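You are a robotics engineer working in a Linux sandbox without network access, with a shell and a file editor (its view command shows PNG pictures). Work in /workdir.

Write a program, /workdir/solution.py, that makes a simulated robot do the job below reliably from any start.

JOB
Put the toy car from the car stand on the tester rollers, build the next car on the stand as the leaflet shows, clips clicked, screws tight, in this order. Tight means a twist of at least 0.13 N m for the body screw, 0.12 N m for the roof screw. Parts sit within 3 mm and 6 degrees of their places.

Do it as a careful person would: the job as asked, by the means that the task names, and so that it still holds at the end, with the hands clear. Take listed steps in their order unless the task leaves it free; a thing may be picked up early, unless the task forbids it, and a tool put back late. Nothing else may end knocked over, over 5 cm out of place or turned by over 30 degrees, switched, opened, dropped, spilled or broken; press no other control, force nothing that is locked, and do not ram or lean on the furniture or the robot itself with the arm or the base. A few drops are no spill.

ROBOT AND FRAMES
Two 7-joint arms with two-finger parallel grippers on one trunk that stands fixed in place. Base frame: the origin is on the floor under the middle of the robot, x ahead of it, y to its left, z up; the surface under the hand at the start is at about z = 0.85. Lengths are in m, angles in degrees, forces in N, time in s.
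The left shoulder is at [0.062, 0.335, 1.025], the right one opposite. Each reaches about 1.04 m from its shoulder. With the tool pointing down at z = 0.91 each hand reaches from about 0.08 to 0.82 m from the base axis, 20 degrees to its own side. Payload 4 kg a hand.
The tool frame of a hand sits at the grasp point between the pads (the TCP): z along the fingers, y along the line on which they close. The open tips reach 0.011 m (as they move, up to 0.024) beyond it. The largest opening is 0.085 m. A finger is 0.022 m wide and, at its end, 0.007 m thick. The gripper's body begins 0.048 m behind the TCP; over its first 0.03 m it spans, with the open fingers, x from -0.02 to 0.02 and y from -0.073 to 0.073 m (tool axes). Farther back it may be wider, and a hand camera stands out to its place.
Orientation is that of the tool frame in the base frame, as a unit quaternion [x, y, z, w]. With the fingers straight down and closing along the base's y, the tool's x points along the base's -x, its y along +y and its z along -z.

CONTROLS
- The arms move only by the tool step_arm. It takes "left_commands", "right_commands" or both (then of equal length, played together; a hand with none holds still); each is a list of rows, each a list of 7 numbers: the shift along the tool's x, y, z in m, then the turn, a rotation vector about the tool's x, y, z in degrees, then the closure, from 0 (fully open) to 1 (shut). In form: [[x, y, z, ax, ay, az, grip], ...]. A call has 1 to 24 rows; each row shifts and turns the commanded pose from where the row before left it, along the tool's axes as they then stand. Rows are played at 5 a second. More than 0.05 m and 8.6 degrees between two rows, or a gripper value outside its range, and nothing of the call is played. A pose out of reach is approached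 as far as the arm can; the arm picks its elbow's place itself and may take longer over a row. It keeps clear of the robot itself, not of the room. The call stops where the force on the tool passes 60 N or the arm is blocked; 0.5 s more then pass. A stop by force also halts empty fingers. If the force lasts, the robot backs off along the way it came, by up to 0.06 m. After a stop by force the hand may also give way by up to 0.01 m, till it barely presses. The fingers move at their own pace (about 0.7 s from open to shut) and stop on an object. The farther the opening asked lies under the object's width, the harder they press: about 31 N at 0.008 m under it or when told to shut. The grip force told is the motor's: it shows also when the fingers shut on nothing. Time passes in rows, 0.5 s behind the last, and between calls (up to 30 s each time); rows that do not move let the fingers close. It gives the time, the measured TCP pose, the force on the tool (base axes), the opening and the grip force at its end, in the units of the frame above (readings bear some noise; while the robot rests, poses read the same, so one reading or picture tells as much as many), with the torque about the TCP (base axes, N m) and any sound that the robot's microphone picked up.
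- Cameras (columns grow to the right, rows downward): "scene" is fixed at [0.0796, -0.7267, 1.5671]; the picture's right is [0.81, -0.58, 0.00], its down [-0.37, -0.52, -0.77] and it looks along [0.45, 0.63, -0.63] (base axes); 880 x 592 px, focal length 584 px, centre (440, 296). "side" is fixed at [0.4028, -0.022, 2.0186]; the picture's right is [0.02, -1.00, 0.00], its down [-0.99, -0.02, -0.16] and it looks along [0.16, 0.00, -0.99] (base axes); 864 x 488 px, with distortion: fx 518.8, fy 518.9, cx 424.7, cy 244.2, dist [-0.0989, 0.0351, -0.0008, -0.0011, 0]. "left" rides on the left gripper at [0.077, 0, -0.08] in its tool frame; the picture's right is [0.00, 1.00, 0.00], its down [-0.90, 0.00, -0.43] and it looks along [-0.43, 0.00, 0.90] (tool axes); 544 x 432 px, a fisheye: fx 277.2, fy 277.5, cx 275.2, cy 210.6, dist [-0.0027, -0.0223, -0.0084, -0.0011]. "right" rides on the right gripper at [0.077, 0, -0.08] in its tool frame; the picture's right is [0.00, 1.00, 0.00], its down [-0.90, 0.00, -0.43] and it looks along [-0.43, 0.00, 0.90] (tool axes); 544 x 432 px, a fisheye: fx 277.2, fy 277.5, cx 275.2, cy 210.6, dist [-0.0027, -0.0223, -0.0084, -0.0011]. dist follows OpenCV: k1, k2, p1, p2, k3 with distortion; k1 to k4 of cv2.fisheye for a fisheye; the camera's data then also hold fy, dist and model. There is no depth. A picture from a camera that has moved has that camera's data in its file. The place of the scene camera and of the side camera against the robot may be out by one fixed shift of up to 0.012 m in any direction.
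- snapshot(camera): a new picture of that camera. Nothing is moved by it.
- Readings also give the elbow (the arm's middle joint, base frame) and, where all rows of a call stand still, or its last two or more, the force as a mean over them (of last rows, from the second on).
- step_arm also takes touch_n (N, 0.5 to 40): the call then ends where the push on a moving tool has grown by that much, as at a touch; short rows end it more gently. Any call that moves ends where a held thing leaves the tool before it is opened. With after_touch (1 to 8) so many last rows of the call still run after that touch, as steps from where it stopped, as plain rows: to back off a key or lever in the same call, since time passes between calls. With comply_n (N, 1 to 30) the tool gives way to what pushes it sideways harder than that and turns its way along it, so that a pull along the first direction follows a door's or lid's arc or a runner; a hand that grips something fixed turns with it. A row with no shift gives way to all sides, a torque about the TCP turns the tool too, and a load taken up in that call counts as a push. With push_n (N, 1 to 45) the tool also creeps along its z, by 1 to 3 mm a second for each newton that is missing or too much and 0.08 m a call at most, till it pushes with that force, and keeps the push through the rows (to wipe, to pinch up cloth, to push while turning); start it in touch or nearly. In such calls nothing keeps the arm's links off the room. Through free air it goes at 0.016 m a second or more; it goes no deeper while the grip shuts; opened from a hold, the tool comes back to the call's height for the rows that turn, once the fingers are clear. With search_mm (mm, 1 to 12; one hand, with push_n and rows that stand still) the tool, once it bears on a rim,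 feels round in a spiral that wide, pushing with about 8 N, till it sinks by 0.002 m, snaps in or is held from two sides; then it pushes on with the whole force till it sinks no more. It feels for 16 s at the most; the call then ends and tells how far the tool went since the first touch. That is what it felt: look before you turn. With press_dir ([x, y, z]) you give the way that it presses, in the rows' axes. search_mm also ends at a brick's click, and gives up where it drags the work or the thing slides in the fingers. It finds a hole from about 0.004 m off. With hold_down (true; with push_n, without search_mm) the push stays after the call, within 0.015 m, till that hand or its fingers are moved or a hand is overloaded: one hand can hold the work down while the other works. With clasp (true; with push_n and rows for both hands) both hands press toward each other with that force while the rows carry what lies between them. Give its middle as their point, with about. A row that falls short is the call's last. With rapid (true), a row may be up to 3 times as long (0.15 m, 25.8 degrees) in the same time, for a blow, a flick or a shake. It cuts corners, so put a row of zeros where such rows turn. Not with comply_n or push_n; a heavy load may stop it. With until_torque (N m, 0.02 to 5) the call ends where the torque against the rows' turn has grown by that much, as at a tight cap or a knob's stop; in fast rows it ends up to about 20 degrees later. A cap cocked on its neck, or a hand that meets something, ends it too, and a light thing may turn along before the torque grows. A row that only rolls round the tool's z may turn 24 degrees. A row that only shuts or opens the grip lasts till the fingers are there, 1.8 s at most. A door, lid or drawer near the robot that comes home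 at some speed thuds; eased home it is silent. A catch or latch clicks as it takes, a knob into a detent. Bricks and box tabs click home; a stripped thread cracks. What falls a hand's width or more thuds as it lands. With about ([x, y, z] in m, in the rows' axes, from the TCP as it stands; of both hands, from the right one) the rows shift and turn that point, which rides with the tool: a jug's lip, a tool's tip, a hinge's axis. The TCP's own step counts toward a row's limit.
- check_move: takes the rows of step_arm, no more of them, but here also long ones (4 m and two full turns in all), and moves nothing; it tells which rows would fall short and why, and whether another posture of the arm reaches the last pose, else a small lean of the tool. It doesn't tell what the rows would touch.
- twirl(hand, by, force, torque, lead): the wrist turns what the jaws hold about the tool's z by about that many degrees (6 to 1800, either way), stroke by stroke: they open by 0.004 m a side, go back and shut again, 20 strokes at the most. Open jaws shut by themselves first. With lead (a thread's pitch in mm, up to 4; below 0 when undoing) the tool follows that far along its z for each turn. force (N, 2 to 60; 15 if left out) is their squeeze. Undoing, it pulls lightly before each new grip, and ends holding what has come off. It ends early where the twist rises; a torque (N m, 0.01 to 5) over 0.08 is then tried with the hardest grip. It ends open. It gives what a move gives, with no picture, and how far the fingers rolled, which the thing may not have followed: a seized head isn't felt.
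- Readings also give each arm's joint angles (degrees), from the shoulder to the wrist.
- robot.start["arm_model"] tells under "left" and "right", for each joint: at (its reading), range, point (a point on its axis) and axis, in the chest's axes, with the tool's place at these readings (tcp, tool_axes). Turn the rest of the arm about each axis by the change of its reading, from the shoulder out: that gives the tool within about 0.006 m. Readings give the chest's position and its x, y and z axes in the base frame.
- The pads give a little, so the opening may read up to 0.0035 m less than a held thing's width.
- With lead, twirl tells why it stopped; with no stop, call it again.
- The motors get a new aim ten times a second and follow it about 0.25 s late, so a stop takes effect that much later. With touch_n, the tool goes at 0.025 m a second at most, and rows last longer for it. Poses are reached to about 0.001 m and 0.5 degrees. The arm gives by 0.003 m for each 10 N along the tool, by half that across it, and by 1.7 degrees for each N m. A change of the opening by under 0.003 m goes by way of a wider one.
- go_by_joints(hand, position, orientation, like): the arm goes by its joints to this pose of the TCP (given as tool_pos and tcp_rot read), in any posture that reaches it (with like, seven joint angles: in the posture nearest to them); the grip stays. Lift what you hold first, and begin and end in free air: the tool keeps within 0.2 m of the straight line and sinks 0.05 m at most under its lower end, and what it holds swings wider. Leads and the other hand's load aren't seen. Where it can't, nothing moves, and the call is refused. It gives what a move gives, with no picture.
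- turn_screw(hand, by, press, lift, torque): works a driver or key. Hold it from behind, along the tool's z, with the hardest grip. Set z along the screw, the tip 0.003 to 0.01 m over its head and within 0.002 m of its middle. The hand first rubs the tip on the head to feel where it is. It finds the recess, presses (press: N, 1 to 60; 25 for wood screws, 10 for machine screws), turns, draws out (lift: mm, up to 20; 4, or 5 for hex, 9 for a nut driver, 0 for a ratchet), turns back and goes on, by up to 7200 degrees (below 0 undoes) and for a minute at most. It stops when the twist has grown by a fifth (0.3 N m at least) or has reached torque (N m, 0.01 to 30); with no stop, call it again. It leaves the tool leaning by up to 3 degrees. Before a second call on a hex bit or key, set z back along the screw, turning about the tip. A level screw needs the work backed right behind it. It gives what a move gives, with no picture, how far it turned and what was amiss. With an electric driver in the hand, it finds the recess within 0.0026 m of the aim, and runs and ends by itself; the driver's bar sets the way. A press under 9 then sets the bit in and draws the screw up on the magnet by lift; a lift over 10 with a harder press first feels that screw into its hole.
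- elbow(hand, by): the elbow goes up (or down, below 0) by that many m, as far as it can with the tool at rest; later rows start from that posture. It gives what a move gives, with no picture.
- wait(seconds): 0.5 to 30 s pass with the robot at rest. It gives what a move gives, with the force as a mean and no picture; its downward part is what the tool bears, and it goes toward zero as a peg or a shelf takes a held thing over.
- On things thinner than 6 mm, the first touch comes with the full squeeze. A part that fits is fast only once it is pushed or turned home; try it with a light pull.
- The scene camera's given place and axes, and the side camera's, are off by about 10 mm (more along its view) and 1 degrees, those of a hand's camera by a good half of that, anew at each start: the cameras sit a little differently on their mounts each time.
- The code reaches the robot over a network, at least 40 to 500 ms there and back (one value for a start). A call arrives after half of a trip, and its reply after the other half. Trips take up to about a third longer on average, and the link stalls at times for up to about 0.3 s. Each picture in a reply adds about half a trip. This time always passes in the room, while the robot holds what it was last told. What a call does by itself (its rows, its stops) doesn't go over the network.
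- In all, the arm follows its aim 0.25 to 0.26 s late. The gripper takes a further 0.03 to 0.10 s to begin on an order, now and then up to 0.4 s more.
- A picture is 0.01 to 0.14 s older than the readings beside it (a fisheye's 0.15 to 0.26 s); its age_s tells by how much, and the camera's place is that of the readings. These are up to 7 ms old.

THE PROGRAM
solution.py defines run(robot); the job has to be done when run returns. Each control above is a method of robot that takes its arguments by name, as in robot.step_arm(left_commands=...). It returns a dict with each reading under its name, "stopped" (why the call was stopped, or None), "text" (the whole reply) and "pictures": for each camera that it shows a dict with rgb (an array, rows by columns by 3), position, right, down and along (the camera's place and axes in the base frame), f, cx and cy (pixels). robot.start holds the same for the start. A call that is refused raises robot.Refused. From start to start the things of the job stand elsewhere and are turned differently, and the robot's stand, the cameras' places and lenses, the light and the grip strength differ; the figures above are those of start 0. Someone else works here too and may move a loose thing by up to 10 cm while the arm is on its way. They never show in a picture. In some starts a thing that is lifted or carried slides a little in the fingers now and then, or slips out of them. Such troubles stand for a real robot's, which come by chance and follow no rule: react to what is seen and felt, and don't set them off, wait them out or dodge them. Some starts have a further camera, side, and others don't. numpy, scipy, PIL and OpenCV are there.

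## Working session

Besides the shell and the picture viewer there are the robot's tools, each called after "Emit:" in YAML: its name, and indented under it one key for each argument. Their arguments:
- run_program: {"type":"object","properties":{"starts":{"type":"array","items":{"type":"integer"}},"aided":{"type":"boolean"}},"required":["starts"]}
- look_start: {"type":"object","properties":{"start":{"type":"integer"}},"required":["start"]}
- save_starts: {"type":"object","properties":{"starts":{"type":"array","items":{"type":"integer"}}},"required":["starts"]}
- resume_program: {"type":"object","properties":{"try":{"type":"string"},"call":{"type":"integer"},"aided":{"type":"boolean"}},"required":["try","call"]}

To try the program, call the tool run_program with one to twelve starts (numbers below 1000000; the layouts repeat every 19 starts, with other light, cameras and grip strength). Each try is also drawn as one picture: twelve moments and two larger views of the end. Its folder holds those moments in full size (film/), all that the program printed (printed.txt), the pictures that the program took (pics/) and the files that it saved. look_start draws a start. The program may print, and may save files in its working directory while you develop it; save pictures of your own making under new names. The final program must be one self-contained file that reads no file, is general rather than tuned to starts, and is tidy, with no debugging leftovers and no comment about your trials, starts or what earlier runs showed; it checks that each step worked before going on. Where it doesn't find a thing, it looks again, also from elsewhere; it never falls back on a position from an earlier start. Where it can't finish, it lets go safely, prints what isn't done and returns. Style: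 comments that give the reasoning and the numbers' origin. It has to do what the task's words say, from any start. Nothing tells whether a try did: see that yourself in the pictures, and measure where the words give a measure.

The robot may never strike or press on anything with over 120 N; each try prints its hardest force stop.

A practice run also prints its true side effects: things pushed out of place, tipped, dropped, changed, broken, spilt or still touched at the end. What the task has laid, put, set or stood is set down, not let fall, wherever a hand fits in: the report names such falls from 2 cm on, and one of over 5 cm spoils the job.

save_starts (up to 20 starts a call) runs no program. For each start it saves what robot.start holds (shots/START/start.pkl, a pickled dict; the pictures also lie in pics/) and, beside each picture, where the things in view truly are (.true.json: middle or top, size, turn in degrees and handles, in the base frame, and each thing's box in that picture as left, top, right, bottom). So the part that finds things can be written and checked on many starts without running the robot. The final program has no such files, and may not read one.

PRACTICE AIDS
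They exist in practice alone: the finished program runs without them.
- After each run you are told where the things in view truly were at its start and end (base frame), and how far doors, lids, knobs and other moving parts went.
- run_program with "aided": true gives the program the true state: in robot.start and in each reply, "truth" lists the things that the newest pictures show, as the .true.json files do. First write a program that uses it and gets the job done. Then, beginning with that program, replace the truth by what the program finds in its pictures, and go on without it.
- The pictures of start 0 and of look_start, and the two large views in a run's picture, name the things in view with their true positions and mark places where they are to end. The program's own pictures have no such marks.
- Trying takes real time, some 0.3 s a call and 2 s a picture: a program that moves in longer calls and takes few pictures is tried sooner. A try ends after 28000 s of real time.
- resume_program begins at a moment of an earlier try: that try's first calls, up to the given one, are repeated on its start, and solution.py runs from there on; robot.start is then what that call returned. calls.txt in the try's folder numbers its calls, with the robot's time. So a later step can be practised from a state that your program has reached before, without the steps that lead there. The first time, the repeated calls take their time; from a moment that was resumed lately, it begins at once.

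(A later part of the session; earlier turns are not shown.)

```bash
cd /workdir; cat dev/src/40_arm.py dev/src/50_parts.py
```

```text
# ----------------------------------------------------------------------------
# Moving an arm.
# ----------------------------------------------------------------------------

FULL_OPENING = 0.085
WRIST = 0.31  # from the TCP back to the wrist's centre (arm_model)
UPPER_ARM, FOREARM = 0.421, 0.314
STRETCH = 0.722  # shoulder to wrist: 0.735 with the elbow straight, less a margin
POINTING_DOWN = np.diag([-1.0, 1.0, -1.0])
FINGER_HALF = 11.0  # half a finger's width, in mm


class Trouble(Exception):
    """A step went wrong; the caller looks again or gives up."""


def hand_pose(point, yaw, lean=0.0):
    """The tool pointing down, turned by yaw, then leaning its tips toward its camera's side."""
    return frame(point, turn([0, 0, yaw]) @ POINTING_DOWN @ turn([0, lean, 0]))


def lean_and_yaw(pose):
    """Split a tool's orientation into a lean (a level rotation vector) and a yaw."""
    axis = np.cross(-UP, pose[:3, 2])
    lean = unit(axis) * np.degrees(np.arctan2(np.linalg.norm(axis), -pose[2, 2]))
    return lean, yaw_of(turn(-lean) @ pose[:3, :3] @ POINTING_DOWN)


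def pose_at(knot):
    """A way is a list of knots, each the tool's position, lean and yaw."""
    return frame(knot[:3], turn(knot[3:6]) @ hand_pose(knot[:3], knot[6])[:3, :3])


def spaced(way, step):
    """Knots a row apart along a way, from after its start to its end, eased at both."""
    legs = np.diff(way, axis=0)
    # Rows may hold 50 mm and 8.6 degrees. On a leaning hand, lean and yaw partly add up.
    lean, yaw = np.linalg.norm(legs[:, 3:6], axis=1), np.abs(legs[:, 6])
    cost = np.maximum(np.linalg.norm(legs[:, :3], axis=1) / step, np.sqrt(lean ** 2 + yaw ** 2 + 1.2 * lean * yaw) / 8.2)
    marks = np.concatenate([[0], np.cumsum(cost + 1e-6)])
    pace = np.ones(int(np.ceil(marks[-1])))
    if step > 0.005 and marks[-1] > 1:
        pace = np.concatenate([[0.5], pace[1:], [0.5, 0.2]])
    at = np.cumsum(pace) / pace.sum() * marks[-1]
    return np.stack([np.interp(at, marks, column) for column in way.T], 1)


def viewpoint(target, distance, yaw, slant):
    """The tool pose whose camera looks at target from distance, slant degrees off the plumb."""
    tool = hand_pose((0, 0, 0), yaw, 25.5 - slant)
    camera = tool @ CAMERA
    return shifted(tool, np.asarray(target) - distance * camera[:3, 2] - camera[:3, 3])


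@functools.cache
def hand_solid(width):
    """The room that the hand takes, its fingers width mm apart.

    A finger is 6.5 mm thick at its end and twice that from 5.5 mm up. Linkage,
    wrist and camera are known less well and get some millimetres to spare.
    """
    inner, tip = width / 2, finger_reach(width * MM) / MM
    fingers = [(-FINGER_HALF, FINGER_HALF, *sorted([side * inner, side * (inner + thick)]), tip - 45, tip - back)
               for side in (-1, 1) for thick, back in ((6.5, 0), (13.3, 5.5))]
    span = min(inner + 45, 75)
    return Shape(cores=[*fingers, (-20, 20, -span, span, -80, tip - 38), (20, 105, -40, 40, -115, -55)],
                 rods=[(2, (0, 0), 50, -360, -75)])


class Arm:
    def __init__(self, robot, side):
        self.robot, self.side = robot, side
        self.sign = 1 if side == "left" else -1
        self.shoulder = np.array([0.062, 0.335 * self.sign, 1.025])
        # Beside the bench's work area, where the other hand never goes.
        self.park = hand_pose((0.3, 0.55 * self.sign, 1.15), 120 * self.sign)
        self.reply = robot.start
        self.aim = self.tool  # the commanded pose, which rows are counted from
        self.closure = 0.0
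        self.mount = None  # the camera's error, once it is calibrated
        self.load, self.hold = None, None  # the part in the fingers, and its pose in the tool frame
        self.gripped = 0.0  # the opening with the part in the fingers
        self.heard = ""
        self.refused = []  # poses that proved to be out of reach

    @property
    def tool(self):
        return frame(self.reply[self.side + "_tool_pos"],
                     Rotation.from_quat(self.reply[self.side + "_tcp_rot"]).as_matrix())

    @property
    def width(self):
        return self.reply[self.side + "_gripper_width"]

    @property
    def holding(self):
        return self.load is not None and self.width > max(2 * MM, self.gripped - 3 * MM)

    @property
    def wound(self):
        """With the upper arm upright, joints 1 and 3 can drift against each other until one is at its end."""
        wrist = apply(self.tool, -WRIST * UP)
        return abs(self.reply[self.side + "_joint angles"][0] + self.sign * self.heading(wrist)) > 70

    def call(self, control, **arguments):
        try:
            reply = getattr(self.robot, control)(**arguments)
        except self.robot.Refused as refusal:
            raise Trouble(f"{control} was refused: {refusal}") from refusal
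        self.heard += " ".join(line for line in reply["text"].splitlines() if line.startswith("heard"))
        if self.side + "_tool_pos" in reply:
            self.reply = reply
        return reply

    def heading(self, point):
        return np.degrees(np.arctan2(point[1] - self.shoulder[1], point[0] - self.shoulder[0]))

    def roll(self, pose):
        """The tool's yaw against the arm's heading, 0 to 360: the last joint's ends lie at both."""
        return (lean_and_yaw(pose)[1] - self.heading(pose[:3, 3] - WRIST * pose[:3, 2])) % 360

    def extends_to(self, pose):
        """Whether elbow and wrist allow the pose. The wrist bends by 120 degrees at the most."""
        line = pose[:3, 3] - WRIST * pose[:3, 2] - self.shoulder
        length = np.linalg.norm(line)
        if not 0.26 < length < STRETCH:
            return False
        angle = np.arccos((length ** 2 + FOREARM ** 2 - UPPER_ARM ** 2) / (2 * length * FOREARM))
        forearm = turn(unit(np.cross(UP, line)) * np.degrees(angle)) @ unit(line)
        return forearm @ pose[:3, 2] > np.cos(np.radians(112))

    def reaches(self, pose):
        trunk_gap = np.linalg.norm(apply(pose, [(0.1, 0, -0.08), (0, 0, -WRIST)])[:, :2], axis=1).min()
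        return (self.extends_to(pose) and trunk_gap > 0.18 and 20 < self.roll(pose) < 340
                and not any(np.linalg.norm((pose - bad)[:3] * [0.1, 0.1, 0.1, 1]) < 0.04 for bad in self.refused))

    def drawn_in(self, pose):
        """A high pose, moved toward the shoulder if it is too far out."""
        inward = (self.shoulder - pose[:3, 3] + WRIST * pose[:3, 2]) * [1, 1, 0]
        return next(filter(self.extends_to, (shifted(pose, inward * share) for share in np.arange(0, 0.3, 0.015))), pose)

    def way(self, *goals):
        """The way from the commanded pose through the goals, never rolling across the last joint's gap."""
        knots = []
        for pose in (self.aim, *goals):
            lean, yaw = lean_and_yaw(pose)
            knots.append([*pose[:3, 3], *lean, wrap(yaw - self.roll(pose)) + self.roll(pose)])
        return np.array(knots)

    def _play(self, poses, **options):
        """Play absolute poses as rows. Returns whether a touch that was asked for stopped them."""
        for start in range(0, len(poses), 24):
            chain = [self.aim, *poses[start:start + 24]]
            steps = [inverse(a) @ b for a, b in zip(chain, chain[1:])]
            rows = [[*map(float, s[:3, 3]), *map(float, turn_vector(s[:3, :3])), self.closure] for s in steps]
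            reply = self.call("step_arm", **{self.side + "_commands": rows}, **options)
            self.aim = chain[-1]
            if "out of reach" in reply["text"]:
                self.aim = self.tool
                if not self.wound:
                    self.refused.append(poses[-1])
                raise Trouble("a pose is out of reach")
            if reply["stopped"]:
                self.aim = self._stopping_place(chain)
            if self.load and not self.holding:
                raise Trouble("it slipped out of the fingers")
            if reply["stopped"] and not options:
                raise Trouble(f"the move was stopped: {reply['stopped']}")
            if reply["stopped"]:
                return True
        return False

    def _stopping_place(self, chain):
        """After a stop the commanded pose lies on the rows' line, as far along as the tool got."""
        tool = self.tool
        between = [frame(a[:3, 3] + share * (b - a)[:3, 3],
                         a[:3, :3] @ turn(share * turn_vector(a[:3, :3].T @ b[:3, :3])))
                   for a, b in zip(chain, chain[1:]) for share in np.linspace(0, 1, 11)]
        misses = [np.linalg.norm((pose - tool)[:3] * [0.1, 0.1, 0.1, 1]) for pose in between]
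        return between[int(np.argmin(misses))] if min(misses) < 3 * MM else tool

    def follow(self, way, step, rest=False, then=(), **options):
        """Go along a way, step m a row. Pictures are up to 0.26 s old, so the hand rests before one."""
        poses = [pose_at(knot) for knot in spaced(way, step)]
        return self._play([*poses, *poses[-1:] * (2 if rest else 0), *then], **options)

    def move(self, goal, step=0.045, rest=False):
        self.follow(self.way(goal), step, rest)

    def rise(self, height, rest=False):
        self.move(raised(self.aim, height), step=0.015, rest=rest)

    def unwind(self):
        """Go to the parking pose in the plain posture: elbow up, in the plane of shoulder and wrist."""
        self.move(self.drawn_in(raised(self.aim, max(0.0, self.park[2, 3] - self.aim[2, 3]))))
        plain = [-self.sign * self.heading(self.park[:3, 3]), 0, 0, 90, 0, 90, self.sign * (180 - self.roll(self.park))]
        self.call("go_by_joints", hand=self.side, position=self.park[:3, 3].tolist(), like=list(map(float, plain)),
                  orientation=Rotation.from_matrix(self.park[:3, :3]).as_quat().tolist())
        self.aim = self.tool

    def feel(self, depth, force, step=0.002):
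        """Go down slowly until the push has grown by force. Returns whether it has."""
        return self.follow(self.way(raised(self.aim, -depth)), step, touch_n=force)

    def settle(self, goal, within=0.5 * MM, tries=3):
        """Reach a pose closely. The joints stick by about 1 mm; a dying wiggle frees them."""
        wiggle = [frame(goal[:3, 3] + 1.2 * MM * size, goal[:3, :3] @ turn([0.3 * size] * 3))
                  for size in np.linspace(1, 0, 9) * (-1) ** np.arange(9)]
        for _ in range(tries):
            self.follow(self.way(goal), 0.015, then=wiggle)
            tool = self.tool
            if flat_distance(tool[:3, 3], goal[:3, 3]) < within and abs(tool[2, 3] - goal[2, 3]) < 2 * within:
                return
            # Most of what is left is an offset of the commanded pose: count rows from there.
            self.aim = frame(goal[:3, 3] + 0.75 * (tool - goal)[:3, 3],
                             turn(0.75 * turn_vector(tool[:3, :3] @ goal[:3, :3].T)) @ goal[:3, :3])

    def set_opening(self, width):
        """The opening for the moves to come."""
        self.closure = float(np.clip(1 - width / FULL_OPENING, 0, 1))

    def open_to(self, width):
        self.set_opening(width)
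        self._play([self.aim])

    def ratchet(self, angle, squeezed, torque):
        """Grip, roll by angle, let go and roll back, as often as fits into one call.

        Returns how far it rolled, or 0 if the twist grew by torque.
        """
        count = int(np.ceil(angle / 24))  # a row that only rolls may turn 24 degrees
        rows = [[0, 0, 0, 0, 0, roll, closure]
                for closure, way in ((1 - squeezed / FULL_OPENING, 1), (self.closure, -1))
                for roll in (0, *[way * angle / count] * count, 0)]
        strokes = 24 // len(rows)
        if not self.call("step_arm", **{self.side + "_commands": rows * strokes}, until_torque=torque)["stopped"]:
            return angle * strokes
        self.aim = self.tool
        self._play([self.aim])
        return 0

    def look(self):
        reply = self.call("snapshot", camera=self.side)
        mount = np.eye(4) if self.mount is None else self.mount
        return View(reply["pictures"][self.side], self.tool[:3, 3], self.width, mount)

# ----------------------------------------------------------------------------
# The parts: how they look, where the fingers take them and where they go.
# ----------------------------------------------------------------------------

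class Grasp:
    """A way to hold a part.

    tips: the middle of the finger ends in the part's frame, in mm. yaw: 90 and
    270 close along the part's x, 0 and 180 along its y. width and opening are
    in mm. cost: how much worse it is than the best, in mm of clearance.
    """

    def __init__(self, tips, yaw, lean, width, opening, cost=0.0, rest=np.eye(4)):
        tool = inverse(rest) @ hand_pose(np.array(tips) * MM, yaw, lean) @ frame(-UP * finger_reach(width * MM))
        self.hold = inverse(tool)
        self.width, self.opening, self.cost = width, opening, cost


def grasps(tips, yaws, width, opening, cost=0.0, leans=(0,)):
    """Grasps in several yaws and leans. A leaning finger's corner reaches lower than its middle."""
    return [Grasp(np.add(tips, (0, 0, FINGER_HALF * abs(np.sin(np.radians(lean))))), yaw, lean, width, opening,
                  cost + abs(lean) / 6) for yaw in yaws for lean in leans]


def toppled_grasps(kind, bulk):
    """Grasps on the bulk of a part that lies on its side or stands on its head.

    One that leans by 60 degrees toward the part's foot leans by 30 the other way
    once the part is stood up, and either way the hand stays clear of the bench.
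    """
    found = []
    for rest in kind.rests[1:]:
        centre = apply(rest, bulk.middle) / MM
        footward = np.degrees(np.arctan2(-rest[1, 2], -rest[0, 2]))
        for heading, lean in itertools.product((footward, footward + 180), (0, 45, 60)):
            way, across = turn([0, 0, heading]).T[:2]
            sine, cosine = np.sin(np.radians(lean)), np.cos(np.radians(lean))
            width = np.ptp(apply(rest, bulk.corners) @ across) / MM
            # The pads' lower corner goes 6 mm under the bulk's middle, and 7 mm of the part stay free.
            free = (apply(rest, kind.shape.corners) / MM - centre) @ way
            tips = centre + way * (min(7.5, free.max() - 7) if lean else 0)
            tips[2] = max(centre[2] - 6, 1.8) + FINGER_HALF * sine
            found.append(Grasp(tips, heading + 180, lean, round(width), round(width) + 10, 8 + cosine, rest))
    return found


class Thing:
    """Something on the bench; pose is None until it is found.

    area: where to search for it. room: what the hands keep out of, if that is more than its shape.
    """

    def __init__(self, name, kind, area, room=None):
        self.name, self.kind, self.shape, self.area = name, kind, kind.shape, area
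        self.room = room or kind.shape
        self.pose = None
        self.fixed = False  # in its place for good


PARTS_AREA = (0.235, 0.67, -0.56, 0.45)  # the front of the bench, as far as the hands can pick from it
STAND_AREA = (0.5, 0.8, 0.0, 0.42)


class Part(Thing):
    """Something that goes to place, a pose in the frame of the thing base.

    entry: for how many mm of its way down it can catch on something. missed:
    it has caught if it stops that many mm high. push: the force, in N, that
    seats it. play: from how many mm off it finds its way in. clips: whether it has
    to click. sweep: by how many degrees to either side the fingers have room to
    turn it, if it is a screw.
    """

    def __init__(self, name, kind, ways, base, place, entry=9, missed=4.5, push=8, play=0.9, clips=False,
                 sweep=0, area=PARTS_AREA):
        super().__init__(name, kind, area)
        self.grasps, self.base, self.place = ways, base, offset(*place)
        self.entry, self.missed, self.push, self.play = entry * MM, missed * MM, push, play * MM
        self.clips, self.sweep = clips, sweep
        # By how many mm the fingers open to let go. Clipped parts stand close together, and
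        # a change of under 3 mm would go by way of a wider one.
        self.leeway = 3.3 if clips else 6
        self.bumps = np.zeros((0, 3))  # where a finger may have come down on something unseen
        self.rests = []  # poses on the tray, for ways in which it lies still only on a rest
        self.clicked = False
        self.upset = False  # whether an attempt at it has gone wrong
        self.doubted = None  # a pose at which the last look before a grasp did not show it

    @property
    def goal(self):
        return self.base.pose @ self.place

    def misplacement(self, goal):
        """How far the part is from a pose, as a share of what the job allows: 3 mm and 6 degrees."""
        errors = [inverse(twin) @ self.pose for twin in self.kind.twins(goal)]
        spin = 360 / ROUND / 2 if self.kind.symmetry == ROUND else 0
        return min(max(np.linalg.norm(apply(error, self.shape.middle) - self.shape.middle) / (3 * MM),
                       tilt_of(error) / 6, (abs(yaw_of(error)) - spin) / 6) for error in errors)


SIDES = [(90, 0, 0), (0, 90, 0), (-90, 0, 0), (0, -90, 0)]
ACROSS, ALONG = (90, 270), (0, 180)
STAND_TOP = BENCH + 37.3 * MM


def fixtures():
    """The tester, the driver and the stand."""
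    return (Thing("tester", Kind(TESTER, "teal", Shape(cores=TESTER_CORES), (0, 0)), (0.6, 1.0, -0.35, 0.2)),
            Thing("driver", Kind(DRIVER, "orange", Shape(rods=[DRIVER_CAP]), (0, 0), ROUND), (0.5, 0.85, -0.5, 0.05),
                  Shape(cores=[block(66, 66, 0, 220)])),
            Thing("stand", Kind(STAND, "grey", levels=(33, 33), symmetry=2), STAND_AREA))


def steps(tester, stand):
    """The old car, then the new one's parts in the leaflet's order."""
    # Car, body and roof are taken with the hand leaning rearward: so the right arm reaches tester and stand.
    rearward = dict(yaws=[270], leans=(45, 52), cost=-7.5)
    old_car = Part("old car", Kind(CAR, "blue", Shape(cores=BODY_CORES[:3]), (36, 44)),
                   grasps((0, 31.5, 40.7), width=56, opening=75, **rearward),
                   tester, (0, 0, ROLLER_TOP + 11.5), entry=10, missed=8, push=3, play=3, area=STAND_AREA)
    old_car.room = Shape(cores=[block(84, 166, -11, 50), block(57, 46, 50, 65, 0, ROOF_PLACE[1])])  # wheels and screws
    chassis = Part("chassis", Kind(CHASSIS, "dark", levels=(0, 16), tilt=5),
                   grasps((0, 1.5, 3.5), ACROSS, 57, 74, leans=(0, 10, -10)),
                   stand, (0, 0, 0), entry=7, missed=2.3, push=5, play=1.5)

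    def clipped(name, kind, ways):
        return Part(name, kind, ways, chassis, (*PEGS[name], DECK), clips=True)

    # Beside the motor's block the wheels leave room only for the fingers' thin ends. A deeper
    # hold is from front and rear, off the middle, where the fingers pass the chassis's post.
    # Off its rest the block swings forward until its corner bears. It is righted by its top rear corner.
    kind = Kind(MOTOR_AXLE, "orange", Shape(cores=[block(36, 22, 0, 20)]), (0, 8), falls=[(98, 0, 0)])
    motor_axle = clipped("motor axle", kind,
                         [*grasps((17, 0, 6), ALONG, 22, 31), *grasps((-17, 0, 6), ALONG, 22, 31),
                          *grasps((0, 0, 14.5), ACROSS, 36, 42, cost=12, leans=(0, 12, -12)),
                          Grasp((0, 11, 12.1), 270, -41, 36, 41, 14),
                          *(Grasp((0, -10, -2), yaw, 0, 20, 30, 14, frame(rot=turn([90, 0, 0]))) for yaw in ALONG)])
    motor_axle.rests = AXLE_RESTS
    # The front axle's block swings right round, and is righted in two quarter turns.
    wheels = Shape(cores=[block(10, 26, 0, 18, x) for x in (-36, 36)])
    kind = Kind(FRONT_AXLE, "black", wheels, (0, 9), symmetry=2, falls=[(90, 0, 0), (180, 0, 0)])
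    front_axle = clipped("front axle", kind,
                         [*grasps((0, 0, 7), [90], 30, 33, leans=(0, 12, -12)),
                          *grasps((0, 0, 12.3), [90], 30, 36, cost=8, leans=(0, 12, -12)),
                          Grasp((0, 1.7, 6.5), 270, -35, 30, 33, 14), Grasp((0, 2.2, 2.5), 270, -125, 30, 33, 14)])
    front_axle.rests = [pose @ lying for lying in (np.eye(4), frame((0, 0.009, 0.007), turn([90, 0, 0])))
                        for pose in AXLE_RESTS]

    kind = Kind(HORN, "green", symmetry=2, falls=SIDES[:2])
    # The fingers are wider than the horn: beside a rim they take it off their middle.
    horn = clipped("horn", kind, [*grasps((0, 0, 6.5), [90], 30, 40, leans=(0, 12, -12)),
                                  *(grasps((0, y, 6.5), [90], 30, 40, cost=1.5)[0] for y in (-5, 5)),
                                  *grasps((0, 0, 10.5), [90], 30, 40, cost=9),
                                  *grasps((0, 0, 10.5), [0], 12, 22, cost=10), *toppled_grasps(kind, HORN)])
    kind = Kind(BALLAST, "grey", levels=(0, 4), symmetry=ROUND, rings=(9.5, 5.5),
                accent=("dark", circle(2, (0, 0), 2, 16.1)[::4]), falls=SIDES[:1])
    ballast = Part("ballast ring", kind, [*grasps((0, 2, 5), [90], 18, 30),
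                                          *grasps((0, 0, 10), [90], 18, 30, cost=5), *toppled_grasps(kind, BALLAST)],
                   chassis, (0, FRONT_POST, DECK), entry=23, missed=12, play=0.6)
    kind = Kind(SEAT, "tan", falls=SIDES)
    ways = [*grasps((0, 7.5, 22), ALONG, 5, 16, leans=(0, 12, -12)), *grasps((0, 0, 10), ACROSS, 19, 30, cost=6),
            *toppled_grasps(kind, SEAT)]
    seats = [clipped(name, kind, ways) for name in ("left seat", "right seat")]
    slab = Shape(cores=[block(44, 9, 0, 35)])
    kind = Kind(DASHBOARD, "brown", slab, accent=("dark", circle(1, (12, 27.5), 3, 8.6)[::4]), falls=SIDES)
    dashboard = clipped("dashboard", kind, [*grasps((0, 0, 18), ACROSS, 44, 54, leans=(0, 12, -12)),
                                            *grasps((-7, 0, 25), ALONG, 9, 20, cost=6), *toppled_grasps(kind, slab)])

    body = Part("body", Kind(BODY, "blue", levels=(0, 8)),
                [*grasps((0, 20.4, 39.5), width=52, opening=66, **rearward),
                 *grasps((0, 15.9, 42), ACROSS, 52, 66, cost=3)],
                chassis, (0, 0, BODY_FOOT), entry=30, missed=3, play=1.2)
    roof = Part("roof", Kind(ROOF, "red", levels=(0, 18)),
                [*grasps((0, 5, -6), width=56, opening=70, **rearward),
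                 *grasps((0, 7.8, -2.9), [270], 56, 70, cost=-3, leans=(45, 52)),
                 *grasps((0, 0, 1.5), ACROSS, 56, 70, cost=3)],
                body, ROOF_PLACE, entry=7, missed=2.3, clips=True)

    def screw(name, kind, base, y, top, sweep):
        ways = [*grasps((0, 0, 17), [90], 15, 28, leans=(0, 12, -12)), *grasps((0, 0, 21), [90], 15, 28, cost=6),
                *toppled_grasps(kind, Shape(rods=[SCREW_HEAD]))]
        return Part(name, kind, ways, base, (0, y, top - SHANK + THREAD),
                    entry=13, missed=8.5, push=4, play=1.2, sweep=sweep)

    head = dict(skin=Shape(rods=[SCREW_HEAD]), levels=(0, 4), symmetry=ROUND, falls=[SIDES[0], (180, 0, 0)])
    yellow = Kind(SCREW, "yellow", **head)
    white = Kind(SCREW, "grey", rings=(7.5,), accent=("white", circle(2, (0, 0), 4, 28.1)[::4]), **head)
    # The cabin, 22 mm behind the front screw and 27 mm before the rear one, limits the fingers' sweep.
    return [old_car, chassis, motor_axle, front_axle, horn, ballast, *seats, dashboard, body,
            screw("front body screw", yellow, body, FRONT_POST, BOSS_TOP, 28),
            screw("rear body screw", yellow, body, REAR_POST, BOSS_TOP, 45),
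            roof, screw("roof screw", white, roof, ROOF_HOLE, 7, 72)]
```

```bash
cd /workdir; cat dev/src/60_bench.py
```

```text
# ----------------------------------------------------------------------------
# Knowing what is where, and moving the hands among it.
# ----------------------------------------------------------------------------

# Each view: the point looked at (x, y), its distance, the hand's roll and the camera's slant.
# They cover the parts' area from all sides, which the calibration needs too.
SURVEY = {"left": [(0.42, 0.26, 0.28, 45, 0), (0.52, 0.20, 0.26, 95, 30), (0.62, 0.20, 0.26, 120, 5),
                   (0.62, 0.24, 0.27, 205, 25), (0.44, 0.17, 0.23, 200, 30), (0.35, 0.10, 0.26, 255, 15),
                   (0.47, 0.02, 0.22, 305, 0), (0.44, -0.08, 0.28, 230, 35), (0.49, 0.07, 0.2, 150, 5),
                   (0.36, -0.03, 0.25, 70, 35)],
          "right": [(0.40, -0.40, 0.26, 45, 0), (0.46, -0.36, 0.27, 95, 30), (0.38, -0.30, 0.22, 150, 10),
                    (0.38, -0.24, 0.27, 200, 30), (0.34, -0.16, 0.25, 255, 15), (0.44, -0.16, 0.22, 305, 5),
                    (0.38, -0.12, 0.25, 70, 35), (0.42, -0.2, 0.2, 150, 5), (0.46, -0.02, 0.28, 200, 35)]}
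# Views of tester and driver, from above the driver's top.
FAR_VIEWS = [hand_pose((x, y, 1.13), 180, 45) for x, y in ((0.66, 0.0), (0.56, -0.16), (0.55, -0.31))]

UNSURVEYED = BENCH + 0.055  # how high things may stand that are not tracked
HEADROOM = 0.014  # over things on the way: the arm cuts corners, and a load may slide by 6 mm
LIKELY, SURE = 0.2, 0.33  # scores: worth a close look, and good enough to grasp
PERCHES = [(4, 28), (28, 52), (52, 92)]  # levels in mm: the tray's rim and rests, stand and chassis, the body


class Relief:
    """A map of how high the points stand, each grown sideways by margin; floor where there are none."""

    CELL, CORNER, SIZE = 4 * MM, np.array([0.0, -0.9]), np.array([300, 450])

    def __init__(self, points, floor, margin):
        heights = np.full(self.SIZE, floor)
        np.maximum.at(heights, self.cells(points), points[:, 2])
        span = 2 * round(margin / self.CELL) + 1
        self.heights = cv2.dilate(heights, cv2.getStructuringElement(cv2.MORPH_ELLIPSE, (span, span)))

    def cells(self, points):
        return tuple(np.clip(((points[:, :2] - self.CORNER) // self.CELL).astype(int), 0, self.SIZE - 1).T)

    def over(self, arm, way, cloud):
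        """The way, lifted or lowered so that the cloud, which rides with the tool, just clears the map."""
        knots = np.vstack([way[0], spaced(way, 0.01)])
        # An empty hand gains nothing by going lower than the straight line.
        least = knots[:, 2] * (np.isin(np.arange(len(knots)), (0, len(knots) - 1)) if arm.load else 1)
        ramp = 0.005 * np.abs(np.arange(len(knots)) - np.arange(len(knots))[:, None])
        for _ in range(2):  # drawing a high pose in moves it over other things
            clouds = (apply(pose_at(knot), cloud) for knot in knots)
            lifts = [(self.heights[self.cells(points)] - points[:, 2]).max() + HEADROOM for points in clouds]
            knots[:, 2] = (np.maximum(knots[:, 2] + lifts, least) - ramp).max(1)
            knots[:, :3] = [arm.drawn_in(pose_at(knot))[:3, 3] for knot in knots]
        return np.vstack([way[0], knots, way[-1]])


class Bench:
    def __init__(self, robot):
        self.left, self.right = self.arms = Arm(robot, "left"), Arm(robot, "right")
        self.tester, self.driver, self.stand = fixtures()
        self.parts = steps(self.tester, self.stand)
        self.things = [self.tester, self.driver, *self.parts]
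        self.tray = None  # its pose
        self.overview = []  # the views of the last survey
        self.surveys = 0
        self.footing = None  # a polygon that is surely over the bench

    def known(self, *but):
        return [(thing.shape, thing.pose) for thing in self.things if thing.pose is not None and thing not in but]

    def obstacles(self, *but, also=()):
        things = [thing for thing in (self.stand, *self.things) if thing not in but]
        solids = [(TRAY, self.tray), *((thing.room, thing.pose) for thing in things), *also]
        return np.vstack([np.zeros((0, 3)), *(apply(pose, shape.crust) for shape, pose in solids if pose is not None)])

    def over_bench(self, spot):
        return self.footing is not None and cv2.pointPolygonTest(self.footing, tuple(map(float, spot[:2])), True) > 0.02

    def route(self, arm, goal):
        """The way to a pose. A load may slip, so it is carried low, and round things rather than over them."""
        points = self.obstacles(arm.load, also=[(BACK_ROW, self.tray)])
        way = arm.way(goal)
        if not arm.load:
            return Relief(points, UNSURVEYED, 0.02).over(arm, way, np.vstack([hand_solid(85).cloud, hand_solid(10).cloud]))
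        relief = Relief(points, UNSURVEYED if self.tray is None else BENCH + 0.01, 0.012)
        cloud = np.vstack([hand_solid(round(arm.width / MM)).cloud, apply(arm.hold, arm.load.room.cloud)])
        aside = np.pad(np.cross(UP, way[1, :3] - way[0, :3]), (0, 4))
        options = []
        for share in (0, 0.1, -0.1, 0.2, -0.2):
            via = way.mean(0) + share * aside
            if not share or self.over_bench(via):
                option = relief.over(arm, np.array([way[0], via, way[1]]), cloud)
                options.append((option[:, 2].mean() + 0.015 * abs(share), option))
        return min(options, key=first)[1]

    def travel(self, arm, goal, rest=False):
        """Go to a pose, with the other hand out of the way."""
        for other in self.arms:
            if other is not arm and goal is not arm.park and flat_distance(other.aim[:3, 3], other.park[:3, 3]) > 0.05:
                self.travel(other, other.park)
        for again in (False, True):
            if arm.wound and (again or not arm.load):
                arm.unwind()
            try:
                way = self.route(arm, goal)
                if not arm.load:
                    return arm.follow(way, 0.045, rest)
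                arm.follow(way[:2], 0.01)  # straight up until it is free
                return arm.follow(way[1:], 0.025, rest)
            except Trouble:
                if again or not arm.wound or (arm.load and not arm.holding):
                    raise

    def look_from(self, arm, pose):
        self.travel(arm, pose, rest=True)
        return arm.look()

    def survey(self):
        """Look over the whole bench, each time from other sides, and find all that is not yet in its place."""
        twist = (0, 12, -12)[self.surveys % 3]
        self.surveys += 1
        self.overview = []
        for arm in self.arms:
            arm.set_opening(FULL_OPENING)
            views = [self.look_from(arm, viewpoint((x, y, BENCH + 0.01), distance,
                                                   arm.heading((x, y)) + arm.sign * roll + twist, slant))
                     for x, y, distance, roll, slant in SURVEY[arm.side]]
            if arm is self.right:
                views += [self.look_from(arm, pose) for pose in FAR_VIEWS]
            if arm.mount is None:
                mount, pairs = calibrate(views)
                if pairs < 60:
                    raise Trouble(f"the {arm.side} camera could not be calibrated")
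                arm.mount = mount
            for view in views:
                view.mount(arm.mount)
            self.overview += views
        self.take_stock()

    def take_stock(self):
        loose = [thing for thing in self.things if not thing.fixed]
        for thing in loose:
            thing.pose = None
        # Coloured things first: grey and dark ones are easier to tell once those are ruled out.
        for thing in sorted(loose, key=lambda thing: thing.kind.colour in ("dark", "black", "grey")):
            found = find(thing.kind, self.overview, thing.area, self.known())
            if found and (found[0][0] > LIKELY or thing is self.driver):
                thing.pose = found[0][1]
        self.tester.fixed, self.driver.fixed = self.tester.pose is not None, self.driver.pose is not None
        self.note_stand()
        if self.tray is None:
            self.tray = find_tray(self.overview, PARTS_AREA)
        if self.footing is None:
            spots = [part.pose[:2, 3] for part in self.parts if part.pose is not None]
            self.footing = cv2.convexHull(np.float32(spots)) if len(spots) > 2 else None

    def note_stand(self):
        """The stand is grey on white and hidden under the old car, whose pose is the surer sign of it."""
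        car = self.parts[0]
        if car.fixed and self.stand.pose is None:
            found = find(self.stand.kind, self.overview, self.stand.area, self.known())
            if found and found[0][0] > LIKELY:
                # Its front is the end toward the robot.
                self.stand.pose = max(self.stand.kind.twins(found[0][1]), key=lambda pose: pose[0, 1])
        elif car.pose is not None and abs(car.pose[2, 3] - STAND_TOP - BODY_FOOT * MM) < 4 * MM:
            if self.stand.pose is None or flat_distance(self.stand.pose[:3, 3], car.pose[:3, 3]) < 3 * MM:
                self.stand.pose = levelled(car.pose, STAND_TOP)

    def looks_at(self, target, yaws, distance, slants):
        """Views of a point from about these yaws, by the first hand that can take them all."""
        points, hand = self.obstacles(), hand_solid(60)

        def nearest(arm, yaw):
            options = sorted(itertools.product(slants, (0, 30, -30, 60, -60)),
                             key=lambda option: slants.index(option[0]) + abs(option[1]) / 40)
            poses = (viewpoint(target, distance, yaw + aside, slant) for slant, aside in options)
            poses = (raised(pose, max(0.0, UNSURVEYED + 0.005 - hand.lowest(pose))) for pose in poses)
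            return next((pose for pose in poses if arm.reaches(pose) and hand.gap(pose, points) > 0.012), None)

        # The left hand fits most parts, so it looks wherever it could also pick.
        arms = self.arms if self.left.extends_to(hand_pose(target + 0.06 * UP, 0)) else self.arms[::-1]
        plans = [(arm, [pose for pose in (nearest(arm, yaw) for yaw in yaws) if pose is not None]) for arm in arms]
        arm, poses = max(plans, key=lambda plan: len(plan[1]))
        arm.set_opening(0.06)
        poses.sort(key=arm.roll)
        if poses and abs(arm.roll(poses[-1]) - arm.roll(arm.aim)) < abs(arm.roll(poses[0]) - arm.roll(arm.aim)):
            poses.reverse()
        return [self.look_from(arm, pose) for pose in poses]

    def study(self, part, pose):
        """Two close views from opposite sides of a rough pose. Returns the score, the pose and the views."""
        kind, others = part.kind, self.known(part)
        level = (kind.shape.lowest(pose) - BENCH) / MM
        if not kind.levels[0] - 2 < level < kind.levels[1] + 2:
            kind = kind.but(levels=(max(level - 6, 0), max(level + 6, 4)))
        distance = 0.15 + 0.4 * kind.shape.radius
        views = self.looks_at(apply(pose, kind.shape.middle), yaw_of(pose) + np.array([60, 240]), distance, (40, 25, 10))
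        best = refine(kind, pose, views, others)
        if len(views) > 1 and (not kind.large or (part.upset and len(kind.rests) > 1)):
            # From afar a small part can be taken for the same part turned or toppled.
            anew = find(kind, views, square(apply(pose, kind.centre), 0.03), others)
            best = max([either_way(kind, best, views, others), *anew], key=first)
        if part.upset and upright(best[1]):
            best = leaning(kind, best[1], views, others)
        return *best, views

    def likely_poses(self, part, views, area):
        """Poses worth a close look, the best first. A part that fell may lie on top of something."""
        kinds = [part.kind, *(part.kind.but(levels=levels, tilt=4) for levels in PERCHES if part.upset)]
        found = [(score * (1 if kind is part.kind else 0.85), pose) for kind in kinds if len(views) > 1
                 for score, pose in find(kind, views, area, self.known(part))]
        return [pose for score, pose in distinct(part.kind, found)[:3] if score > LIKELY]

    def guesses(self, part):
        """Where a part may be: where it was, near there (it may be moved by 10 cm), then anywhere."""
        if part.pose is not None:
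            last = part.pose
            yield last
            views = self.looks_at(np.array([*last[:2, 3], BENCH]), (60, 180, 300), 0.3, (15, 0, 30))
            yield from self.likely_poses(part, views, square(last[:2, 3], 0.16))
        self.survey()
        yield from self.likely_poses(part, self.overview, part.area)

    def locate(self, part):
        """Make sure of a part's pose. Returns the close views of it and its score in them."""
        for guess in self.guesses(part):
            score, pose, views = self.study(part, guess)
            if score > SURE:
                part.pose = pose
                self.note_stand()
                return views, score
        raise Trouble("it was not found")

    def free_spots(self, part):
        """Bare places on bench or tray with room for a part and the fingers, the best first."""
        cell, reach = 2.5 * MM, part.shape.radius + 0.02
        grid, _, clutter = edge_field(self.overview, PARTS_AREA, cell, BENCH + 2 * MM)
        bare = consensus(self.overview, "bare", at_height(grid, BENCH + 2 * MM))
        mess = cv2.blur(np.float32(clutter + np.maximum(0.7 - bare, 0)), (int(2 * reach / cell),) * 2)
        points = self.obstacles(part)[:, :2]
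        spots = []
        for k in np.argsort(mess[::4, ::4], axis=None):
            spot = grid[::4, ::4].reshape(-1, 2)[k]
            if (self.over_bench(spot) and all(flat_distance(spot, other) > 0.05 for other in spots)
                    and np.linalg.norm(points - spot, axis=1).min() > reach):
                spots.append(spot)
                if len(spots) == 12:
                    break
        return spots
```

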